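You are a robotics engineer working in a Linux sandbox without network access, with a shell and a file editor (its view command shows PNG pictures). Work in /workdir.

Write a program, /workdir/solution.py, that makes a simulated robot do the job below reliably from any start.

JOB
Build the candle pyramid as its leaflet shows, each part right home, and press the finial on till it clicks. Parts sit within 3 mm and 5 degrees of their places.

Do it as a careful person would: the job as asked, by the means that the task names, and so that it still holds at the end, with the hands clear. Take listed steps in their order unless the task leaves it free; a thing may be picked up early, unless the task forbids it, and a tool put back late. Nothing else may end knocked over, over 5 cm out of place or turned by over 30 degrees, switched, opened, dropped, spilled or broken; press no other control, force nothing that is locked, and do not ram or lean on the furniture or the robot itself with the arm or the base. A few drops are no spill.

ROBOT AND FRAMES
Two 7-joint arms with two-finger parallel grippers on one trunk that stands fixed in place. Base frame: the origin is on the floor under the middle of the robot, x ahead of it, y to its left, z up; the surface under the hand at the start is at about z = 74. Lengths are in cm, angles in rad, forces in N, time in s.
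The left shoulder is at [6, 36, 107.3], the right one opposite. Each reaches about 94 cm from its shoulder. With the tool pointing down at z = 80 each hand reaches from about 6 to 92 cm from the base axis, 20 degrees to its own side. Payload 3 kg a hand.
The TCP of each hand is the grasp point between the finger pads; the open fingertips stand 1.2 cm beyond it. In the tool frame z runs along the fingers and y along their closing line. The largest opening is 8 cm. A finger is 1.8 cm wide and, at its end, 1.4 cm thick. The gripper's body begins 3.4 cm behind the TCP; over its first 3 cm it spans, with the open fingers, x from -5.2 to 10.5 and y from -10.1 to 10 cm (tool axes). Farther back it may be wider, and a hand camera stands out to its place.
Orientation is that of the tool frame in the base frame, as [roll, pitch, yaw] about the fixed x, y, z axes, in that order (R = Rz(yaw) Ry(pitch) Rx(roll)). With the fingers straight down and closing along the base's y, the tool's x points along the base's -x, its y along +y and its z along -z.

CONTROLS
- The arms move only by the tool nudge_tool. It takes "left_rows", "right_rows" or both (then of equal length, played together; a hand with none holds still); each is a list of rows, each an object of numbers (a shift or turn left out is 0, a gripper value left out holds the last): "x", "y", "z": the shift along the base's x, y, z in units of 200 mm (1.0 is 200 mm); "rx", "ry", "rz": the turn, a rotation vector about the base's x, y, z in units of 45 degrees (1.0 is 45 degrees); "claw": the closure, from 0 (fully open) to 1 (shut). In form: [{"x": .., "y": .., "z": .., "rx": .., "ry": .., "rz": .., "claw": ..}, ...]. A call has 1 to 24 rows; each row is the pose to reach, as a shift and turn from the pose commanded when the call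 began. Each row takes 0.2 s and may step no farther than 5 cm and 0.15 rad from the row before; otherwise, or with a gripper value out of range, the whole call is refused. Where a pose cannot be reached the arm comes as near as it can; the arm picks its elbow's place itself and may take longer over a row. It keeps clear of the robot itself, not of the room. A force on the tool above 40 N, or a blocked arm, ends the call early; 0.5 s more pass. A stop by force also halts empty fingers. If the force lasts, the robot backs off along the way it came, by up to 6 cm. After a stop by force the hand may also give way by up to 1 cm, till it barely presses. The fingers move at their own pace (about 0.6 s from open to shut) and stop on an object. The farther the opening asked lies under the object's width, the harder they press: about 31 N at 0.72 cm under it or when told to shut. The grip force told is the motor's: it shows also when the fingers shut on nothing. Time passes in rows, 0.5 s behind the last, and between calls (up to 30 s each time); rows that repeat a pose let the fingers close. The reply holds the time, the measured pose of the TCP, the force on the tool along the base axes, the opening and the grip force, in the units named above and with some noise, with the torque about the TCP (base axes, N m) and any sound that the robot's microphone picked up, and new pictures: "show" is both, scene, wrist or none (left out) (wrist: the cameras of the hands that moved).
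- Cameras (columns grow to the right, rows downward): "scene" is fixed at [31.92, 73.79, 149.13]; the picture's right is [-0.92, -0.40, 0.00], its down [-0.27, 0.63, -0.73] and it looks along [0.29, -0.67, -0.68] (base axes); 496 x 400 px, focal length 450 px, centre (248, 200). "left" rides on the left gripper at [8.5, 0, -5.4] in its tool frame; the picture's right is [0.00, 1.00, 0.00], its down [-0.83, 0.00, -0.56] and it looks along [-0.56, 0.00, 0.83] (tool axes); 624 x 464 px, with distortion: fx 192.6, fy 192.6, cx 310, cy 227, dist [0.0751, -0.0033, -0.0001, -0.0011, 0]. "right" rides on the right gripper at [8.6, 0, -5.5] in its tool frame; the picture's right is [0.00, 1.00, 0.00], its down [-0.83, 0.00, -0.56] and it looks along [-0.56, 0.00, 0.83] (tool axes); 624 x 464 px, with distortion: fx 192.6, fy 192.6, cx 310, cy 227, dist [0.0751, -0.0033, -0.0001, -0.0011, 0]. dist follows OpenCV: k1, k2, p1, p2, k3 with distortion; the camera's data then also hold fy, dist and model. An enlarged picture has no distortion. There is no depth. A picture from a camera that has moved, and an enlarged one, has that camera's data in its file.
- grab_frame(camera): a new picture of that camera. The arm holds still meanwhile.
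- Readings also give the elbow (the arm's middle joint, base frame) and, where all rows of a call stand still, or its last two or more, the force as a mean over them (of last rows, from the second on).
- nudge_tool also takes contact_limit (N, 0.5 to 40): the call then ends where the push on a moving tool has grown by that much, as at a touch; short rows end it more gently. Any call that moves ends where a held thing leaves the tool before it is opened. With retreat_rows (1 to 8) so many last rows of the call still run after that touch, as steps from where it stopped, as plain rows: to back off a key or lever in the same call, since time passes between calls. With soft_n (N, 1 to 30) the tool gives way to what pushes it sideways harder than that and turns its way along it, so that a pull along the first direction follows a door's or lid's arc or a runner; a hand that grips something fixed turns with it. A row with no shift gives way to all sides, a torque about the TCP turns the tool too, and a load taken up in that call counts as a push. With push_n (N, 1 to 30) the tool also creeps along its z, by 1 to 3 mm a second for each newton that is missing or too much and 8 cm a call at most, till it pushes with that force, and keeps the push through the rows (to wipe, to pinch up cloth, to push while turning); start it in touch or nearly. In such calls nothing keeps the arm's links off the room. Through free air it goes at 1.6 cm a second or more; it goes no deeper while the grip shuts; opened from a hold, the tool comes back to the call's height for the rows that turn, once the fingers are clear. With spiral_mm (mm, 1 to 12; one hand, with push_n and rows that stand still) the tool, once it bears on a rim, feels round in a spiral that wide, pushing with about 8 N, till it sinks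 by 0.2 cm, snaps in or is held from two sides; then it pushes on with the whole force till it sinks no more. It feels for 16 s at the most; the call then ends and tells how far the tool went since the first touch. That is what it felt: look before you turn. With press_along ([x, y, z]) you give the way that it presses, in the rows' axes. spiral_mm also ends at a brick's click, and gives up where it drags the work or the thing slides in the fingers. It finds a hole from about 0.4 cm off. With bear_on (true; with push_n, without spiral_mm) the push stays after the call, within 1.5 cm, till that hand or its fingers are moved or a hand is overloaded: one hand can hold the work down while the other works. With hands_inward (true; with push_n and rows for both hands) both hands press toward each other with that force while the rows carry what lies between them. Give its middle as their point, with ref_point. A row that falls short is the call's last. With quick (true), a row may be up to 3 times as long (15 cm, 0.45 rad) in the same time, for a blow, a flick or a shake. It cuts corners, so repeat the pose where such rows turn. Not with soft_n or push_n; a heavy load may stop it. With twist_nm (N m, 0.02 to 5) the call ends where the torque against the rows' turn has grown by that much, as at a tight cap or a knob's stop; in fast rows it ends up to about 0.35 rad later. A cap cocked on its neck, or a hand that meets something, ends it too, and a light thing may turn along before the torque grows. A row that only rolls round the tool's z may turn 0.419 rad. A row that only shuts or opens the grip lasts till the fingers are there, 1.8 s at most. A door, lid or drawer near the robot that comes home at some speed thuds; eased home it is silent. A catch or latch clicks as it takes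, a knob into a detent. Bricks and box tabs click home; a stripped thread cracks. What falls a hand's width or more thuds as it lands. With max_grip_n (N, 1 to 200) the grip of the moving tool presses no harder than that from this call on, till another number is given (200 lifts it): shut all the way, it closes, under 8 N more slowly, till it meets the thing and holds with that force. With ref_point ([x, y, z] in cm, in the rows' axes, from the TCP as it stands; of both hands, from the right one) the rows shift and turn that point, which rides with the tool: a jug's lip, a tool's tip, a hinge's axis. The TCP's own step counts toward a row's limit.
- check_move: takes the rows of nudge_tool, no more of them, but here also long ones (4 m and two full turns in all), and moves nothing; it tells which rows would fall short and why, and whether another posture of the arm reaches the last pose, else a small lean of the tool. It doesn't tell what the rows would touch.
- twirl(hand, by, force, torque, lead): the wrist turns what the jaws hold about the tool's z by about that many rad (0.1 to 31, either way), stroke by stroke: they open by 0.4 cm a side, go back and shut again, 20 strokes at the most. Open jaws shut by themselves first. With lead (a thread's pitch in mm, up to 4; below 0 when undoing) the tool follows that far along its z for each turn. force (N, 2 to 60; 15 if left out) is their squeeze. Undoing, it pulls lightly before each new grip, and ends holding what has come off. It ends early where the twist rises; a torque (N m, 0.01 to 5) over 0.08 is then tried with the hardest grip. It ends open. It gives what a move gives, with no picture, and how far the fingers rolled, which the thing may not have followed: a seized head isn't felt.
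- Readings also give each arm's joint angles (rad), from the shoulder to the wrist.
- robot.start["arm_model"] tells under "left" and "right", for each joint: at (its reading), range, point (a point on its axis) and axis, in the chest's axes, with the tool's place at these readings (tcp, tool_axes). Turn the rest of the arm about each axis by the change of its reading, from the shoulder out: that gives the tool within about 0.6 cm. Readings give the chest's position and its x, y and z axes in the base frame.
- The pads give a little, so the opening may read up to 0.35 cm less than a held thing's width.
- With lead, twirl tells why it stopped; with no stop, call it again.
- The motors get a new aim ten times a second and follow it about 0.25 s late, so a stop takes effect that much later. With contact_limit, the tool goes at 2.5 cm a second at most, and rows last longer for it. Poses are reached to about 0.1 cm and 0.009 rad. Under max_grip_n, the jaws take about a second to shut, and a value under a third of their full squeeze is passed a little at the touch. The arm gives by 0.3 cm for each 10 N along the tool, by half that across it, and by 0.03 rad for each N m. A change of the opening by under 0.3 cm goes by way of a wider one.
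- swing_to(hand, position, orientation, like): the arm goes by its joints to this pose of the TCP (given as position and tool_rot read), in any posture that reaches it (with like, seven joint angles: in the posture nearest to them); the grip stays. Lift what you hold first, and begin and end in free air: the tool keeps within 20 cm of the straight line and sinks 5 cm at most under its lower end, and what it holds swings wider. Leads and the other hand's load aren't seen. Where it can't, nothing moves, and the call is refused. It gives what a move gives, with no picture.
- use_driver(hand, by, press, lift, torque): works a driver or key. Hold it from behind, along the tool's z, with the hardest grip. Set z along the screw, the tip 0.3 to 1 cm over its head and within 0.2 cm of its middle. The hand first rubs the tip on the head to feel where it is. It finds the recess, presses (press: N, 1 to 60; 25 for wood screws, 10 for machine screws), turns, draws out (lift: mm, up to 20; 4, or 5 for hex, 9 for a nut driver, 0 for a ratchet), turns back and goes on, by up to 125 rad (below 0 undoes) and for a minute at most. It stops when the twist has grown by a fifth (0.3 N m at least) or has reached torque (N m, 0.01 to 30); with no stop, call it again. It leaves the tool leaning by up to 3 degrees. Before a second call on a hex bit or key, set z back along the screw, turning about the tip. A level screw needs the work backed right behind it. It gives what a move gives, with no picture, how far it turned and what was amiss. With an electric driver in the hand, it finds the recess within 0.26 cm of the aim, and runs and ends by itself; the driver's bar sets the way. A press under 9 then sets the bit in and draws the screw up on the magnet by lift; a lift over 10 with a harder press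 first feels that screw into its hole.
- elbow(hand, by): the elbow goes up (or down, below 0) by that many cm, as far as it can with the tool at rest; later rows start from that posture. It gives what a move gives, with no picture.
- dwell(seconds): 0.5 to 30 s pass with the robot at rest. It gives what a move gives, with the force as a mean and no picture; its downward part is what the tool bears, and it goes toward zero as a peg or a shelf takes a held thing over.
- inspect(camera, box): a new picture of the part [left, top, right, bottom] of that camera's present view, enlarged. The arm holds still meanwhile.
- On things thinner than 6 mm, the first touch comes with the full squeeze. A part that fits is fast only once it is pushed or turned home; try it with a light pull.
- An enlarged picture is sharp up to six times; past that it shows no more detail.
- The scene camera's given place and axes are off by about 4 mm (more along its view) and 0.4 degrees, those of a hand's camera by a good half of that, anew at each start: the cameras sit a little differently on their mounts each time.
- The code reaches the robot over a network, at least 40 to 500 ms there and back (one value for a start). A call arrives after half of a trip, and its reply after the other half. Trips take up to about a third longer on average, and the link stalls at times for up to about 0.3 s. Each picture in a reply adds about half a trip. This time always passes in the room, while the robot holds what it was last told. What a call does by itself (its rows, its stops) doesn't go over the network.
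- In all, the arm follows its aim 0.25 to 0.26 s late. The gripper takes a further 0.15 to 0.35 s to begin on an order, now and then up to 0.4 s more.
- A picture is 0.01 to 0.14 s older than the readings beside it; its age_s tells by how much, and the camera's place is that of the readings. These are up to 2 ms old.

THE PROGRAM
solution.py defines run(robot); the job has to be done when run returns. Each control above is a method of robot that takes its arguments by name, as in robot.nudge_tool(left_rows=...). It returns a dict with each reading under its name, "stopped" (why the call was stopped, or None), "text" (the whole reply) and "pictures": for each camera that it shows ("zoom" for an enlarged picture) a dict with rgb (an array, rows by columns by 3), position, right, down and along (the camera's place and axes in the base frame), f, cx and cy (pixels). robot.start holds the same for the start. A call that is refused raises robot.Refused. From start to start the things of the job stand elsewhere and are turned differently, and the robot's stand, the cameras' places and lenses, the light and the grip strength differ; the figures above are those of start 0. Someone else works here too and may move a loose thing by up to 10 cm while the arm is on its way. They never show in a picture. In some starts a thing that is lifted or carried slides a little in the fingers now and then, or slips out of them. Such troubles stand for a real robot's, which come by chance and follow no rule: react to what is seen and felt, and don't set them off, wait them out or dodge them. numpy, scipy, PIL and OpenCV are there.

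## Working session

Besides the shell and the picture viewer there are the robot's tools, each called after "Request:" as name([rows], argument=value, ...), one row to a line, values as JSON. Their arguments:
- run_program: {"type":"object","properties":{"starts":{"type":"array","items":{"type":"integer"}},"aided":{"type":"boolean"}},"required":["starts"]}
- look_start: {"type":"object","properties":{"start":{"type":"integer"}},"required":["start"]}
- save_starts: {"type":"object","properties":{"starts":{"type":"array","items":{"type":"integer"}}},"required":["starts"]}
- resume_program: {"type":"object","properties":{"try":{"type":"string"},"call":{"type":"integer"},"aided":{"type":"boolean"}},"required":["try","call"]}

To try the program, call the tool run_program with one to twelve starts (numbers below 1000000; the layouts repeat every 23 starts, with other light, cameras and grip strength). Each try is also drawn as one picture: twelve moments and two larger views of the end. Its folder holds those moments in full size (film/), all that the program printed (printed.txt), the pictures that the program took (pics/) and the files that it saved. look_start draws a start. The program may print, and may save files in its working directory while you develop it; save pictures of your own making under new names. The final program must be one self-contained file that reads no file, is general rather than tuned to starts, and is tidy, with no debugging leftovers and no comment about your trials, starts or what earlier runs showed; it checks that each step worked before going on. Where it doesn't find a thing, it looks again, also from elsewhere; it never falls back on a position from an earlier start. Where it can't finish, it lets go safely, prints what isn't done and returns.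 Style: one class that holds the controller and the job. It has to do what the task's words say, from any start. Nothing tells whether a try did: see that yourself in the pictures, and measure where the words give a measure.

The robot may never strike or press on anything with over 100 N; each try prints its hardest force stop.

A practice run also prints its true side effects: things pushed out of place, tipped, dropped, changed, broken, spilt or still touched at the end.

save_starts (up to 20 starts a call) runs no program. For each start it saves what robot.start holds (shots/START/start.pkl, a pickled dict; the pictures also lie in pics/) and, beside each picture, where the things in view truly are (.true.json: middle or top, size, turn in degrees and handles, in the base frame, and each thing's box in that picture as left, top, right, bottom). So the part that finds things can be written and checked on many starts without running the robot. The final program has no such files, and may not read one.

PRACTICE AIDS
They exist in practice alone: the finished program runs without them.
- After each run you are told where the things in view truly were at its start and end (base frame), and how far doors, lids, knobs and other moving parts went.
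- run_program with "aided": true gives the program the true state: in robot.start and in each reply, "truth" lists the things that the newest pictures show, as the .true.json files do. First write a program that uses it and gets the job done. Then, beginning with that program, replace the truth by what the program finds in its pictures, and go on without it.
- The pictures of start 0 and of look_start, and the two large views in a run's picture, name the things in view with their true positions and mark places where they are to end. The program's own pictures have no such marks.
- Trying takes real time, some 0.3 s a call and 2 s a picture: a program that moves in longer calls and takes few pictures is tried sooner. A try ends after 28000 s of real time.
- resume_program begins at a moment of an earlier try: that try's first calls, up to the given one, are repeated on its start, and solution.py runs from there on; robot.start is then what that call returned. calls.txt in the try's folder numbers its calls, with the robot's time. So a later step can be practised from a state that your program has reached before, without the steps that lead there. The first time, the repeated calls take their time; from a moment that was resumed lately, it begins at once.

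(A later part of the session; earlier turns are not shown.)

```bash
cd /workdir && cat src/50_arms.py src/60_plans.py
```

```text
# ---------------------------------------------------------------- the hands and the arms
FINGER = make_shape(prism(STEEL, [(0, 1.2), (0, -.5), (.9, -2.2), (.9, -3.4), (2.5, -3.4), (2.5, -2.2), (1.5, -.5),
                                  (1.5, 1.2)], -.9, .9, ACROSS_X, .33))
PALM = make_shape(
    prism(STEEL, [(-1.8, -3.4), (-2.3, -10.5), (2.3, -10.5), (1.8, -3.4)], -10.3, 10.3, ACROSS_Y, .6),
    prism(STEEL, [(-1.8, -3.5), (-3.2, -9), (-3.2, -11.3), (3.2, -11.3), (3.2, -9), (1.8, -3.5)], -6, 6, ACROSS_Y, .6))
FITTINGS = make_shape(
    block(STEEL, (-5.2, -2), (-1.7, 1.7), (-8.2, -4.4), step=.6),
    prism(STEEL, [(2.5, -9), (2.5, -10.5), (8, -9.2), (11.1, -6.9), (9.2, -4.8), (7.3, -6.1)], -1.3, 1.3, ACROSS_Y, .6),
    prism(STEEL, circle(4.6, 16), -16, -11.2, step=.8), prism(STEEL, circle(5.5, 16), -26, -16, step=1.5),
    block(STEEL, (-2.5, 2.5), (3, 9.5), (-15.5, -11), step=1))
HAND_BALLS = np.array([(0, 0, -2), (0, -5, -7), (0, 5, -7), (6, 0, -7), (0, 0, -15), (0, 0, -23)], float)
BALL = 7.0          # radius of the balls that stand for a hand and its arm
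FULL_OPENING = 8.0
CAMERA, CAMERA_PITCH = np.array([8.5, 0, -5.4]), 0.98    # its place on the hand, and its dip with the fingers down


def skin(shape, spacing):
    """Points about that far apart on a shape's surface, those on its creases first."""
    points = np.vstack([shape.edges[shape.crease > 0, 0], shape.faces[:, 0]])
    return points[np.unique(np.floor(points / spacing), axis=0, return_index=True)[1]].astype(np.float32)


FINGER_SKIN = np.vstack([FINGER.hull, skin(FINGER, 0.6)])
BODY_SKIN = np.vstack([PALM.hull, FITTINGS.hull, skin(PALM, 1.2), skin(FITTINGS, 1.2)])


def finger_places(opening):
    return [spin(angle) @ pose((0, opening / 2, 0)) for angle in (0, np.pi)]


def finger_skin(opening):
    return np.vstack([moved(place, FINGER_SKIN) for place in finger_places(opening)])


def hand_bodies(tool, opening):
    return [(FINGER, tool @ place) for place in finger_places(opening - 0.1)] + [(PALM, tool), (FITTINGS, tool)]


def pointing(position, yaw=0.0, tilt=0.0):
    """A tool pose with the fingers down, tilted ahead (camera low) and then turned about the vertical."""
    return pose(position, (0, 0, yaw)) @ pose(turn=(0, np.pi - tilt, 0))


def frame(position, axes):
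    place = pose(position)
    place[:3, :3] = Rotation.from_matrix(np.transpose(axes)).as_matrix()
    return place


def tool_pose(name, reply):
    return pose(reply[f'{name}_position'], Rotation.from_euler('xyz', reply[f'{name}_tool_rot']).as_rotvec())


def camera_pose(picture):
    return frame(picture['position'], [picture[axis] for axis in ('right', 'down', 'along')])


def make_arm(name, start):
    """An arm's kinematic model in the base frame and its camera, yet to be calibrated."""
    model, chest = start['arm_model'][name], frame(start['chest position'], start['chest axes'])
    axes, (low, high) = unit(model['axis']) @ chest[:3, :3].T, np.transpose(model['range'])
    picture = start['pictures'][name]
    lens = Record(f=picture['f'], centre=np.array([picture['cx'], picture['cy']]), dist=picture['dist'],
                  size=np.array(np.shape(picture['rgb'])[1::-1]),
                  mount=inverse(tool_pose(name, start)) @ camera_pose(picture))
    return Record(name=name, side=1 if name == 'left' else -1, at=np.array(model['at']), axes=axes,
                  points=moved(chest, np.array(model['point'])), crosses=np.cross(np.eye(3), axes[:, None]),
                  home=chest @ frame(model['tcp'], model['tool_axes']),
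                  low=np.maximum(low + 0.08, [-9, -9, -9, 0.3, -2.3, 0.2, -9]),
                  high=np.minimum(high - 0.08, [9, 9, 9, 9, 2.3, 9, 9]),
                  lens=lens, correction=np.eye(4), shift=np.zeros(3), bias=np.zeros(3), tone=None,
                  play=np.zeros(3), load=None, grip=None, failures=[])


def arm_chain(arm, joints):
    """The tool's poses, and each joint's points and axes, for rows of joint angles."""
    turn, shift = np.tile(np.eye(3), (len(joints), 1, 1)), 0
    points, axes = np.empty((2, len(joints), 7, 3))
    for k, angle in enumerate((joints - arm.at).T[..., None, None]):
        points[:, k], axes[:, k] = turn @ arm.points[k] + shift, turn @ arm.axes[k]
        cross = arm.crosses[k]
        turn = turn @ (np.eye(3) + np.sin(angle) * cross + (1 - np.cos(angle)) * (cross @ cross))
        shift = points[:, k] - turn @ arm.points[k]
    tools = np.tile(np.eye(4), (len(joints), 1, 1))
    tools[:, :3, :3], tools[:, :3, 3] = turn, shift
    return tools @ arm.home, points, axes


def arm_balls(arm, joints):
    """Centres of the balls that cover the forearm and the wrist."""
    _, points, axes = arm_chain(arm, joints)
    elbow, wrist, across = points[:, 3], points[:, 5], axes[:, 5]
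    return np.stack([wrist + 4 * across, wrist - 4 * across,
                     *[wrist + share * (elbow - wrist) for share in (0.25, 0.5, 0.75, 1)]], 1)


def spread_over(tools, points):
    """Points given in the tool frame, for each of the tool poses."""
    return points @ tools[:, :3, :3].transpose(0, 2, 1) + tools[:, None, :3, 3]


def solve_arm(arm, targets):
    """Joint angles with the elbow up for each tool pose, and their strain (infinite where out of reach)."""
    joints = np.tile(arm.at * [1, 1, 0, 1, 0, 1, 1], (len(targets), 1))
    middle, ease = (arm.low + arm.high) / 2, np.array([1, 1, .6, 1, 1, 1, 3])
    for attempt in range(16):
        tools, points, axes = arm_chain(arm, joints)
        twist = np.cross(tools[:, :3, :3], targets[:, :3, :3], axis=1).sum(2)
        error = np.c_[(targets[:, :3, 3] - tools[:, :3, 3]) / 40, twist / 2]
        if attempt == 0:
            match = (tools[:, :3, :2] * targets[:, :3, :2]).sum((1, 2))
            joints[:, 6] += np.arctan2((twist * axes[:, 6]).sum(1), match)
            continue
        rates = np.concatenate([np.cross(axes, tools[:, None, :3, 3] - points) / 40, axes], 2)
        pull = -joints * [0, 0, .15, 0, .1, 0, 0] * (attempt < 12)
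        eased = rates * ease[:, None]
        wanted = error - np.einsum('njk,nj->nk', rates, pull)
        step = pull + (eased @ np.linalg.solve(rates.transpose(0, 2, 1) @ eased + 0.004 * np.eye(6),
                                               wanted[..., None]))[..., 0]
        joints += step / np.maximum(1, np.abs(step).max(1, keepdims=True) / 0.5)
        joints[:, :6] = np.clip(joints[:, :6], arm.low[:6], arm.high[:6])
    joints[:, 6] = middle[6] + wrapped(joints[:, 6] - middle[6])
    margin = np.minimum(joints - arm.low, arm.high - joints)
    crossed = np.maximum(0, -arm.side * points[:, 5, 1] - 8)
    strain = np.square(np.maximum(0, 1 - margin / 0.4)).sum(1) + 0.2 * joints[:, 4] ** 2 + (crossed / 14) ** 2
    return joints, np.where((length(error) < 0.004) & (margin.min(1) >= 0) & (crossed < 28), strain, np.inf)


# ---------------------------------------------------------------- the leaflet's steps, grips and routes
LEANS = np.radians([0, 12, 22, 30, 38, 46, 55, 65, 77, 90, -12, -22, -30, -38, -46, -55, -65, -77, -90])
PAD_SPOTS = [((0, 0, .35), 0), ((0, 0, .75), .4), ((.4, 0, .8), 3), ((-.4, 0, .8), 3)]    # with the cost of each
ROUND = [(spin(k * np.pi / 12), 0) for k in range(24)]
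ENDS = [(np.eye(4), 0), (spin(np.pi), 0)]
FLIPPED = [(pose((0, 0, 13.69), (0, np.pi, 0)) @ turn, 0) for turn, _ in ROUND]
# The jaws roll a vane's square stem flat if it is off by little; beyond that they wedge it and must take it anew.
ROLLED = [(pose((0, 0, .575), (angle, 0, 0)) @ pose((0, 0, -.575)), 12 * angle ** 2 if abs(angle) < .4 else 7)
          for angle in np.radians([0, 8, -8, 15, -15, 21, -21, 30, -30, 40, -40])]


def make_step(kind, number, carrier, seats, depth, holds, opening, aspects=ROUND, lean=0.0, rolls=(0,)):
    """Adds to a kind of part: its step's number in the leaflet; its seats on its carrier and how deep it sinks in
    there; its holds as (x, z, width), the best first; the jaws' opening for it; the motions that leave it alike
    to the jaws, each with a cost; the best lean of the tool, and its rolls about the part's x axis."""
    vars(kind).update(number=number, carrier=carrier, seats=seats, depth=depth, holds=holds, opening=opening, lean=lean,
                      rolls=rolls, grips=None, aspects=np.array([aspect for aspect, _ in aspects]),
                      aspect_costs=np.array([cost for _, cost in aspects]))
    return kind


STEPS = [
    make_step(TURNTABLE, 2, BASE, [pose((0, 0, BASE_TOP + .19))], 2.8, [(0, 13.55, 1.2), (0, 11, 1.2), (0, 8, 1.2)], 3.2),
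    make_step(TREE, 3, TURNTABLE, PEGS[:1], 1.12, [(0, 1.58, 2.98), (0, 2.88, 2.39)], 4.2, lean=.52),
    make_step(TOADSTOOL, 3, TURNTABLE, PEGS[1:2], 1.12, [(0, 3.25, 2.89), (0, 1.1, 2.2)], 4.2, lean=.52),
    make_step(ACORN, 3, TURNTABLE, PEGS[2:], 1.12, [(0, 2.5, 2.76), (0, 3.7, 2.46)], 4.1, lean=.52),
    make_step(CANDLE, 4, BASE, [pose(cup) @ pose((0, 0, .2)) for cup in CUPS], 1.4, [(0, 4.4, 1.39), (0, 3.6, 1.39)], 3),
    make_step(PILLAR, 5, BASE, [pose((x, 0, BASE_TOP - 1.34)) for x in (-7.8, 7.8)], 1.34,
              [(0, 11.5, 1.77), (0, 7.5, 1.79)], 3.4, ROUND + FLIPPED),
    make_step(BAR, 6, BASE, [pose((0, 0, BASE_TOP + 11.01))], 3.3, [(4, .69, 2.4), (5, .69, 2.4)], 4, ENDS),
    make_step(HUB, 7, TURNTABLE, [pose((0, 0, SHAFT_TOP))], 2.9, [(0, .9, 5.79)], 7.4),
    make_step(VANE, 8, HUB, SOCKETS, 1.29, [(2.1, .575, 1.16)], 2.3, ROLLED, rolls=(0, np.pi / 2, -np.pi / 2)),
    make_step(FINIAL, 9, HUB, [pose((0, 0, HUB_TOP))], 1.1, [(0, 2.1, 2.2), (0, 1.7, 2.2)], 3.5)]


def is_round(kind):
    """Whether the part may sit on its seat turned any way about its axis."""
    return len(kind.aspects) >= len(ROUND)


def grips_of(kind):
    """The tool's poses in the part's frame at which only the pads touch it, the best first."""
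    if kind.grips is None:
        points, kind.grips = skin(kind.shape, 0.3), []
        for (rank, (x, z, width)), roll, yaw, lean, (spot, cost) in itertools.product(
                enumerate(kind.holds), kind.rolls, (0,) if is_round(kind) else (0, np.pi), LEANS, PAD_SPOTS):
            tool = pose((x, 0, z), (roll, 0, 0)) @ pointing((0, 0, 0), yaw, lean) @ inverse(pose(spot))
            local = moved(inverse(tool), points)
            if (all(shape_distance(FINGER, moved(inverse(p), local)).min() > -0.1 for p in finger_places(width))
                    and all(shape_distance(shape, local).min() > 0.25 for shape in (PALM, FITTINGS))):
                cost += 0.8 * rank + 1.5 * abs(lean - kind.lean) + abs(roll)
                kind.grips.append(Record(tool=tool, width=width, cost=cost))
        kind.grips.sort(key=lambda grip: grip.cost)
    return kind.grips


def make_room(heights):
    """The heights that fingers and palm keep above at three grades of ease, and those for travel and the arm."""
    def widened(radius, margin):
        return cv2.dilate(heights, disc(radius)) + margin

    travel = widened(3, 2.5)
    return Record(fingers=[widened(.25, -.25), widened(.5, -.05), widened(1, .15)], travel=travel,
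                  body=[widened(.75, .3), widened(1.25, .6), widened(2.25, 1)],
                  arm=cv2.dilate(travel, np.ones((21, 21))) + BALL - 2.5)


def headroom(heights, points):
    return (points[..., 2] - height_at(heights, points)).min(-1)


def ease_of(maps, tools, points):
    """How many of the maps the points keep above, for each tool pose."""
    grades = np.zeros(len(tools), int)
    for first in range(0, len(tools), 200):
        spread = spread_over(tools[first:first + 200].astype(np.float32), points)
        cells = cells_of(spread)
        grades[first:first + 200] = sum((spread[..., 2] > heights[cells]).all(1) for heights in maps)
    return grades


def reach_costs(arms, room, tools, opening):
    """For each arm, the cost of coming down on each of the tool poses from above."""
    shape, tools = tools.shape[:-2], tools.reshape(-1, 4, 4)
    costs = np.full((len(arms), len(tools)), np.inf)
    index = np.flatnonzero((tools[:, 2, 2] < 0.1) & (np.abs(tools[:, 2, 1]) < 0.55))
    ease = ease_of(room.fingers, tools[index], np.float32(finger_skin(opening)))
    index, ease = index[ease > 0], ease[ease > 0]
    ease = np.minimum(ease, ease_of(room.body, tools[index], BODY_SKIN))
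    index, ease = index[ease > 0], ease[ease > 0]
    for k, arm in enumerate(arms if len(index) else ()):
        joints, strain = solve_arm(arm, tools[index])
        free = headroom(room.arm, arm_balls(arm, joints)) > 0
        costs[k, index] = np.where(free, strain + np.array([0, 4, 1.2, 0])[ease], np.inf)
        for failed in arm.failures:
            costs[k] += 3 * np.exp(-length(tools[:, :3, 3] - failed[:3, 3]) / 3 - turn_between(tools, failed) / 0.6)
    return costs.reshape(len(arms), *shape)


def handling(arms, room, kind, places, grips, seated=False):
    """By arm, pose of the part and grip: the least cost of having the hand there, and the aspect that gives it."""
    count = np.sum(kind.aspect_costs[:len(ROUND)] == 0) if seated else None
    tools = np.array(places)[:, None, None] @ kind.aspects[:count, None] @ np.array([grip.tool for grip in grips])
    costs = reach_costs(arms, room, tools, kind.opening) + kind.aspect_costs[:count, None]
    return costs.min(2), costs.argmin(2)


def resting_places(kind, heights, table, centre):
    """Poses in which the part can be laid down on open spots away from the centre."""
    level = cv2.morphologyEx(heights, cv2.MORPH_GRADIENT, np.ones((3, 3))) < 0.1
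    level &= table & (heights < heights.min() + TRAY_TOP + 0.3)
    space = MAP_CELL * cv2.distanceTransform(np.uint8(level), cv2.DIST_L2, 5) - kind.shape.radius
    space[(space < 0.5) | (length(MAP_SPOTS - centre[:2]) < 18 + kind.shape.radius)] = -np.inf
    cells = {np.argmax(np.minimum(space, 5) - 0.12 * length(MAP_SPOTS - (60, y))) for y in (30, 0, -30)}
    places = []
    for cell, rest in itertools.product([c for c in cells if space.flat[c] > 0], kind.rests[bool(kind.slots):]):
        for k in range(1 if is_round(kind) and abs(rest[2, 2]) > 0.99 else 8):
            attitude = spin(k * np.pi / 4) @ rest @ pose(-kind.shape.middle)
            height = heights.flat[cell] - moved(attitude, kind.shape.hull)[:, 2].min()
            places.append(shifted(attitude, (*MAP_SPOTS.reshape(-1, 2)[cell], height)))
    return places


def all_balls(arm, tools, joints):
    """Centres of the balls that cover the hand and the arm, for each tool pose."""
    return np.concatenate([spread_over(tools, HAND_BALLS), arm_balls(arm, joints)], 1)


def ball_gaps(balls, others):
    """For each set of balls, its gap to the other balls."""
    return length(balls[:, :, None] - others.reshape(-1, 3)).min((1, 2)) - 2 * BALL


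def routes(arm, target, points, room, low):
    """Ways from the tool's pose to above the target, straight and bowed, that keep its points over the things."""
    start, share = arm.tool, np.linspace(0, 1, 30)
    ends = solve_arm(arm, np.array([start, target]))[0]
    ends[0, 6] = arm.joints[6] + wrapped(ends[0, 6] - arm.joints[6])
    tools = arm_chain(arm, ends[0] + share[:, None] * (ends[1] - ends[0]))[0]
    errors = turn_of(np.array([start @ inverse(tools[0]), target @ inverse(tools[-1])]))
    tools[:, :3, :3] = Rotation.from_rotvec(np.c_[1 - share, share] @ errors).as_matrix() @ tools[:, :3, :3]
    way = target[:3, 3] - start[:3, 3]
    for bow in (0, .2, -.2, .4, -.4, .6, -.6):
        path = tools.copy()
        path[:, :3, 3] = start[:3, 3] + np.outer(share, way) + np.outer(np.sin(np.pi * share), bow * np.cross(UP, way))
        if low:
            path[:-1, 2, 3] = min(start[2, 3], target[2, 3])
        needed = path[:, 2, 3] - np.minimum(headroom(room.travel, spread_over(path, points)) - 2 * (not low), 0)
        needed[1:-1] = np.max([needed[:-2], needed[1:-1], needed[2:]], 0)
        path[:, 2, 3] = np.minimum(np.maximum.accumulate(needed), np.maximum.accumulate(needed[::-1])[::-1])
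        yield path


def paced(path, pace):
    """Poses along a path, each at most the pace (cm) and an eighth of a radian from the one before."""
    spans = np.maximum(length(np.diff(path[:, :3, 3], axis=0)) / pace, turn_between(path[1:], path[:-1]) / 0.125)
    times = np.r_[0, np.cumsum(spans + 1e-6)]
    steps = np.linspace(0, times[-1], int(times[-1]) + 2)[1:]
    poses = np.tile(np.eye(4), (len(steps), 1, 1))
    poses[:, :3, :3] = Slerp(times, Rotation.from_matrix(path[:, :3, :3]))(steps).as_matrix()
    poses[:, :3, 3] = np.transpose([np.interp(steps, times, path[:, k, 3]) for k in range(3)])
    return poses


def viewpoints(point, distances, elevations):
    """Tool poses from which the hand's camera sees the point clear of the fingers."""
    tools = []
    for distance, elevation, azimuth, (dip, swerve) in itertools.product(
            distances, np.radians(elevations), np.arange(16) * np.pi / 8, [(.2, 0), (.5, 0), (.25, .5), (.25, -.5)]):
        tool = pointing(point + distance * polar(np.cos(elevation), azimuth, np.sin(elevation)),
                        azimuth + np.pi + swerve, CAMERA_PITCH + dip - elevation)
        tools.append(tool @ pose(-CAMERA))
    return np.array(tools)




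def seated_pose(kind, seat, place):
    """The pose on the seat for a part that is now at the place; a round one keeps its spin."""
    if not is_round(kind):
        return seat
    return shifted(levelled(place, seat[:3, 2]), seat[:3, 3] - place[:3, 3])
```

```bash
cd /workdir && cat src/80_builder.py src/82_survey.py
```

```text
# ---------------------------------------------------------------- the controller and the job
# How far a fit may shift (cm) and turn (rad) a thing.
FLAT, LOOSE = (1, 1, .05, .003, .003, .1), (.5, .5, .2, .1, .1, .2)
SEATED, HELD = (.2, .2, .05, .015, .015, .06), (.3, .1, .3, .03, .15, .03)
FOUND, SURE = 0.3, 0.45     # the score of a fit that counts, and of one that needs no second search
EASY, REGRIP = 11, 6        # the cost of a move that needs no alternative, and of laying a part down on the way
TOUCH = 5                   # the force (N) that ends a careful move


class Builder:
    """Moves the arms, keeps track of the things on the table and builds the pyramid."""

    def __init__(self, robot):
        self.robot = robot
        self.arms = [make_arm(name, robot.start) for name in ('left', 'right')]
        self.things, self.calibrated, self.surveys, self.clicks = [], False, 0, 0
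        self.ground, self.table = TABLE_HEIGHT, np.ones(MAP_SHAPE, bool)
        self.clutter = np.full(MAP_SHAPE, TABLE_HEIGHT + 20, np.float32)
        self.read(robot.start)

    # ------------------------------------------------------------ what is known
    def other(self, arm):
        return self.arms[arm is self.arms[0]]

    def all_of(self, *kinds):
        return [thing for thing in self.things if any(thing.kind is kind for kind in kinds)]

    def loose(self, *kinds):
        return [thing for thing in self.all_of(*kinds) if thing.seat is None]

    def riders(self, carrier):
        return [thing for thing in self.things if thing.kind.carrier is carrier.kind and thing.seat is not None]

    def carrier(self, kind):
        return self.all_of(kind.carrier)[0]

    def holder(self, thing):
        return next((arm for arm in self.arms if arm.load is thing), None)

    def centre(self):
        return self.all_of(BASE)[0].place[:3, 3]

    def bodies(self, *without):
        return [(thing.kind.shape, thing.place) for thing in self.things if not any(thing is w for w in without)]

    def heights(self, *without):
        """The height map of all that isn't held."""
        return np.maximum(self.clutter, height_map(self.bodies(*without, *[a.load for a in self.arms]), self.ground))

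    def room(self, *without):
        return make_room(self.heights(*without))

    # ------------------------------------------------------------ moving
    def read(self, reply):
        self.clicks += 'click' in reply.get('text', '')
        for arm in self.arms:
            arm.reading = tool_pose(arm.name, reply)
            arm.tool = shifted(arm.reading, arm.bias + arm.shift)
            arm.joints, arm.opening = np.array(reply[f'{arm.name}_joint angles']), reply[f'{arm.name}_width']
            if arm.load:
                arm.load.place = arm.tool @ inverse(arm.grip.tool)
        return reply

    def command(self, arm, steps, opening=None, **options):
        """One call with rows of a shift (cm) and a turn (rad) each; notices when a held part is lost."""
        claw = {} if opening is None else {'claw': 1 - opening / FULL_OPENING}
        steps = steps / np.repeat([20, np.pi / 4], 3)
        rows = [dict(zip(('x', 'y', 'z', 'rx', 'ry', 'rz'), step), **claw) for step in steps.tolist()]
        reply = self.read(self.robot.nudge_tool(**{f'{arm.name}_rows': rows}, **options))
        for hand in self.arms:
            if hand.load and (hand.opening < 0.5 * hand.grip.width or 'left the tool' in str(reply['stopped'])):
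                thing, hand.load = hand.load, None
                self.forget(thing)
                raise RuntimeError(f'the {thing.kind.name} slipped out of the fingers')
        return reply

    def stay(self, arm, rows, opening=None, **options):
        return self.command(arm, np.zeros((rows, 6)), opening, **options)

    def nudge(self, arm, poses, opening=None, **options):
        """Leads the tool through the poses in one call. The arm lands a little off at random, so only half of
        its last small miss is made up for."""
        steps = np.c_[poses[:, :3, 3] - arm.tool[:3, 3] + arm.play, turn_of(poses @ inverse(arm.tool))]
        reply = self.command(arm, steps, opening, **options)
        miss = arm.tool[:3, 3] - poses[-1, :3, 3]
        arm.play = 0.5 * miss * (length(miss) < 0.2 and not reply['stopped'])
        return reply

    def follow(self, arm, poses, opening=None, **options):
        """Leads the tool through any number of poses; tells whether a touch that was asked for ended the move."""
        while len(poses):
            poses = np.concatenate([paced(np.array([arm.tool, poses[0]]), 4.5), poses[1:]])
            rows, poses = poses[:24], poses[24:]
            if self.nudge(arm, rows, opening, **options)['stopped']:
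                if 'contact_limit' in options:
                    return True
                raise RuntimeError(f'the {arm.name} arm was stopped on its way')
            if length(arm.tool[:3, 3] - rows[-1, :3, 3]) > 2.5 or turn_between(arm.tool, rows[-1]) > 0.25:
                raise RuntimeError(f'the {arm.name} arm fell short of its aim')
        return False

    def move(self, arm, target, pace, opening=None, **options):
        return self.follow(arm, paced(np.array([arm.tool, target]), pace), opening, **options)

    def feel(self, arm, target, pace=0.5):
        """Moves the tool towards the target till it touches something; tells how far (cm) it stays short."""
        self.move(arm, target, pace, contact_limit=TOUCH)
        return length(arm.tool[:3, 3] - target[:3, 3])

    def balls(self, arm):
        return all_balls(arm, arm.tool[None], arm.joints[None])

    def travel(self, arm, target, opening=None, ask_way=True):
        """Takes the tool over the things to the target, or to as near above it as leaves room all round."""
        room, other = self.room(), self.other(arm)
        points = np.vstack([finger_skin(max(arm.opening, opening or 0)), BODY_SKIN])
        if arm.load:
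            points = np.vstack([points, moved(inverse(arm.grip.tool), skin(arm.load.kind.shape, 0.8))])
        ways = []
        for path in routes(arm, target, points, room, low=bool(arm.load)):
            joints, strain = solve_arm(arm, path)
            balls = all_balls(arm, path, joints)
            gaps = ball_gaps(balls, self.balls(other))
            blocked = gaps.min() < min(1.5, gaps[0] - 0.5)
            cost = length(np.diff(path[:, :3, 3], axis=0)).sum() / 15 + np.minimum(strain, 30).mean() + 4 * blocked
            cost += np.sum(headroom(room.arm, balls[:, len(HAND_BALLS):]) < 0)
            if arm.load:
                spots = path[:, :3, 3]
                cost += np.mean(spots[:, 2]) / 3 + 8 * np.mean(~height_at(self.table, spots))
                cost += 8 * np.mean(length((spots - self.centre())[:, :2]) < 13)
            ways.append(Record(cost=cost, path=path, blocked=blocked, joints=joints[-1]))
        way = min(ways, key=lambda w: w.cost)
        if way.blocked and ask_way:
            self.park(other)
            return self.travel(arm, target, opening, False)
        self.follow(arm, paced(np.concatenate([[arm.tool], way.path]), 2.6 if arm.load else 3.5), opening)
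        if abs(arm.joints[2] - way.joints[2]) > 0.9:
            self.read(self.robot.elbow(hand=arm.name, by=30))

    def park(self, arm):
        self.travel(arm, pointing((46, 42 * arm.side, self.ground + 32)), ask_way=False)

    # ------------------------------------------------------------ looking
    def snap(self, arm, point, radius):
        """An enlarged picture of the ball round the point from the arm's camera."""
        lens = arm.lens
        local = moved(inverse(arm.tool @ lens.mount), point)
        depth = max(local[2], 1)
        rays = np.clip(local[:2] / depth + np.outer([-1, 1], lens.size / lens.size[1] * radius / depth), -1.6, 1.6)
        squares = np.square(rays.mean(0)).sum()
        corners = lens.centre + lens.f * rays * (1 + lens.dist[0] * squares + lens.dist[1] * squares ** 2)
        half = np.maximum(np.ptp(corners, axis=0), lens.size / 6) / 2
        box = np.clip(corners.mean(0), 20, lens.size - 20) + np.outer([-1, 1], half)
        reply = self.robot.inspect(camera=arm.name, box=np.clip(box, 0, lens.size).astype(int).ravel().tolist())
        picture = reply['pictures']['zoom']
        view = Record(arm=arm, reading=arm.reading, given=camera_pose(picture), f=picture['f'], codes=None, ridges=None,
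                      centre=np.array([picture['cx'], picture['cy']]),
                      image=cv2.GaussianBlur(np.uint8(picture['rgb']), (0, 0), 0.8),
                      hands=[body for a in self.arms for body in hand_bodies(a.tool, a.opening)])
        view.place = shifted(view.given @ arm.correction, arm.shift)
        mark_known([view], [])
        return view

    def snap_both(self, point, radius):
        return [self.snap(arm, point, radius) for arm in self.arms]

    def overview(self):
        """Pictures of the whole table from above; each survey takes them from other places."""
        views, swerve = [], (0, -0.9, 0.9)[self.surveys % 3]
        self.surveys += 1
        for arm in self.arms:
            for x, y in (54, 16), (80, 14), (78, 42), (54, 46):
                spot = np.array([x + 3 * swerve, y * arm.side - 4 * swerve, self.ground])
                self.travel(arm, pointing(spot + 33 * UP, swerve * arm.side), None if arm.load else FULL_OPENING)
                views.append(self.snap(arm, spot + 3 * UP, 22))
        return views

    def take_post(self, arm, point, eyes, keep_off, sights=np.zeros((0, 3)), bodies=()):
        """Brings the arm's camera to where it sees the point across the other eyes' lines of sight, with little
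        of the sights hidden by the bodies, and stays clear of the balls; tells whether there is such a place."""
        room, points = self.room(), np.vstack([finger_skin(FULL_OPENING), BODY_SKIN])
        tools = np.concatenate([[arm.tool], viewpoints(point, (25, 34), (20, 34, 50))])
        joints, costs = solve_arm(arm, tools)
        balls, cameras = all_balls(arm, tools, joints), tools @ arm.lens.mount
        gaps, lines = ball_gaps(balls, keep_off), point - cameras[:, :3, 3]
        rays = np.einsum('ni,nij->nj', unit(lines), cameras[:, :3, :3])
        costs += 4 * ((unit(lines) @ unit(point - np.array(eyes)).T) ** 4).sum(1) + length(lines) / 15
        costs += 3 * np.square(np.maximum(0, 1 - gaps / 14)) + 0.25 * np.abs(joints - arm.joints).max(1)
        costs[1:] += 0.7
        costs[(gaps < 3) | (rays[:, 2] < 0.72) | (rays[:, 1] > 0.1) | (rays[:, 1] < -0.55)
              | (headroom(room.travel, spread_over(tools, points)) < 0)
              | (headroom(room.arm, balls[:, len(HAND_BALLS):]) < 0)] = np.inf
        best, least = None, np.inf
        for k in np.argsort(costs)[:40]:
            if costs[k] < least:
                cost = costs[k] + 5 * hidden(sights, cameras[k, :3, 3], bodies).sum() / max(len(sights), 1)
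                best, least = (k, cost) if cost < least else (best, least)
        if best:
            self.travel(arm, tools[best], FULL_OPENING)
        return best is not None

    # ------------------------------------------------------------ surveying the table
    def floor(self, ceiling=3.3):
        """The height map of the low things on which others may rest."""
        low = [(t.kind.shape, t.place) for t in self.all_of(BASE, CANDLE_TRAY, VANE_TRAY, TURNTABLE)]
        return cv2.erode(height_map(low, self.ground, self.ground + ceiling), disc(0.3))

    def adopt(self, kind, starts, views):
        """Takes the starts that fit the views well as things of that kind, as many as are missing."""
        spreads = FLAT if kind.shape.radius > 10.5 else LOOSE
        fits = [judged_fit(kind.shape, start, views, self.bodies(), spreads, reach=0.4 + 0.03 * kind.shape.radius)
                for start in starts]
        for fit in sorted(fits, key=lambda f: -f.score):
            points = moved(fit.place, kind.shape.faces[few(len(kind.shape.faces), 60), 0])
            shared = max([np.mean(shape_distance(shape, moved(inverse(place), points)) < 0.35)
                          for shape, place in self.bodies() if shape is kind.shape or shape.radius < 10], default=0)
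            if fit.score > FOUND and shared < 0.4 and self.missing(kind):
                self.things.append(Record(kind=kind, place=fit.place, seat=None, aside=False))

    def missing(self, kind):
        return kind.count - len(self.all_of(kind))

    def search(self, kind, views, area):
        """Looks for the missing things of a kind: in their rack first, then all over the area."""
        self.adopt(kind, [tray.place @ slot for tray in self.all_of(kind.tray) for slot in kind.slots], views)
        if self.missing(kind):
            mark_known(views, self.bodies())
            count = self.missing(kind)
            if kind.material == FELT:
                starts = tray_guesses(kind, views, self.ground, self.table)
            else:
                starts = guesses(kind, views, self.floor(), area, 9 + 3 * count)[:2 + 2 * count]
            self.adopt(kind, starts, views)

    def take_stock(self, views):
        """Finds the things that are missing in the views, and maps whatever else lies on the table."""
        for kind in VANE_TRAY, CANDLE_TRAY, LEAFLET, TURNTABLE:
            if self.missing(kind):
                self.search(kind, views, self.table)
        mark_known(views, self.bodies())
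        heaps = cv2.morphologyEx(np.uint8(clutter_map(views, self.ground, self.table) > self.ground), cv2.MORPH_OPEN,
                                 disc(4.5))
        area = cv2.dilate(np.uint8(self.table), np.ones((41, 41))) > heaps
        for kind in CANDLE, PILLAR, BAR, VANE, HUB, TREE, TOADSTOOL, ACORN, FINIAL:
            if self.missing(kind):
                self.search(kind, views, area)
        mark_known(views, self.bodies())
        self.clutter = clutter_map(views, self.ground, self.table)

    def first_look(self, views):
        """Finds the table and the base, and calibrates the cameras on the base: from afar, then from near."""
        for arm in self.arms:
            arm.tone = table_tone([view for view in views if view.arm is arm])
        self.things, self.table = [], table_cells(views, self.ground)
        self.search(BASE, views, self.table)
        if self.missing(BASE):
            raise RuntimeError('the base is not in sight')
        base = self.things[0]
        base.place = calibrate(self.arms, views, base.place)
        self.take_stock(views)
        point = self.centre() + 3 * UP
        eyes = [point + UP]
        for arm in self.arms * 2:
            self.take_post(arm, point, eyes, self.balls(self.other(arm)))
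            views.append(self.snap(arm, point, 11))
            eyes.append(views[-1].place[:3, 3])
        base.place = calibrate(self.arms, views, base.place)
        self.ground, self.calibrated = base.place[2, 3], True
        for arm in self.arms:
            self.stay(arm, 1)

    def survey(self):
        """Looks the table over and brings all that is known up to date."""
        views = self.overview()
        if not self.calibrated:
            self.first_look(views)
        for thing in self.in_order():
            if not self.holder(thing) and not self.refit(thing, views):
                self.forget(thing)
        if self.missing(BASE):
            mark_known(views, self.bodies())
            self.search(BASE, views, self.table)
        self.take_stock(views)
        if self.missing(BASE):
            raise RuntimeError('the base is not in sight')
        for thing in self.in_order():
            if thing.kind.carrier and not self.holder(thing):
                self.note_seat(thing, 2.0)

    # ------------------------------------------------------------ keeping track
    def in_order(self):
        return [thing for kind in (BASE, CANDLE_TRAY, VANE_TRAY, LEAFLET, *STEPS) for thing in self.all_of(kind)]

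    def forget(self, thing):
        self.things = [t for t in self.things if t is not thing]
        for rider in self.riders(thing):
            rider.seat = None

    def relocate(self, thing, place):
        """Notes a new pose of a thing and of all that sits on it."""
        for rider in self.riders(thing):
            self.relocate(rider, place @ inverse(thing.place) @ rider.place)
        thing.place = place
        arm = self.holder(thing)
        if arm:
            arm.grip = Record(tool=inverse(place) @ arm.tool, width=arm.grip.width, cost=0)

    def find_spin(self, thing, views):
        """Finds how far the turntable or the hub has spun, by its pegs or sockets and the parts on them."""
        riders = [rider for rider in self.riders(thing) if length(rider.kind.seats[0][:2, 3]) > 0]
        angles = np.linspace(-0.5, 0.5, 121) * (2 * np.pi if riders else thing.kind.period)
        turns = np.array([thing.place @ spin(angle) @ inverse(thing.place) for angle in angles])
        mark_known(views, [])
        scores = likeness(thing.kind.key, turns @ thing.place, views, 0.12) - 0.01 * np.abs(angles)
        scores += sum(likeness(rider.kind.shape, turns @ rider.place, views, 0.3) for rider in riders)
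        for body in thing, *riders:
            body.place = turns[scores.argmax()] @ body.place

    def refit(self, thing, views, about=None):
        """Measures a thing anew near its last pose; tells whether it is there."""
        kind, arm, others = thing.kind, self.holder(thing), self.bodies(thing)
        spreads, least = FLAT if kind.shape.radius > 10.5 else LOOSE, FOUND
        if arm:
            spreads, about, least = HELD, arm.tool, FOUND / 2
        elif thing.seat is not None:
            spreads, about, least = SEATED, thing.place if about is None else about, FOUND / 2
            if kind.key:
                self.find_spin(thing, views)
                others = self.bodies(thing)
        fit = judged_fit(kind.shape, thing.place, views, others, spreads, about)
        if fit.score < SURE and thing.seat is None and spreads is not FLAT:
            mark_known(views, others)
            for start in polished(kind, np.array([thing.place] * 5), views, 1.2)[:2]:
                second = judged_fit(kind.shape, start, views, others, spreads, about)
                fit = second if second.score > fit.score + 0.05 else fit
        if fit.score > least:
            self.relocate(thing, fit.place)
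        return fit.score > least

    def must_refit(self, thing, views, about=None):
        if not self.refit(thing, views, about):
            raise RuntimeError(f'the {thing.kind.name} is not where it was expected')

    def note_seat(self, thing, leniency=1.0):
        """Notes whether a part sits right home, and on which seat."""
        kind, thing.seat = thing.kind, None
        if not any(carrier.kind is BASE or carrier.seat is not None for carrier in self.all_of(kind.carrier)):
            return
        for seat in self.free_seats(kind):
            homes = self.carrier(kind).place @ kind.seats[seat] @ kind.aspects[kind.aspect_costs == 0]
            home = homes[turn_between(homes, thing.place).argmin()]
            turn = angle_between(home[:3, 2], thing.place[:3, 2]) if is_round(kind) else turn_between(home, thing.place)
            if length(home[:3, 3] - thing.place[:3, 3]) < 0.25 * leniency and turn < 0.1 * leniency:
                thing.seat = seat
                self.relocate(thing, seated_pose(kind, home, thing.place))
```

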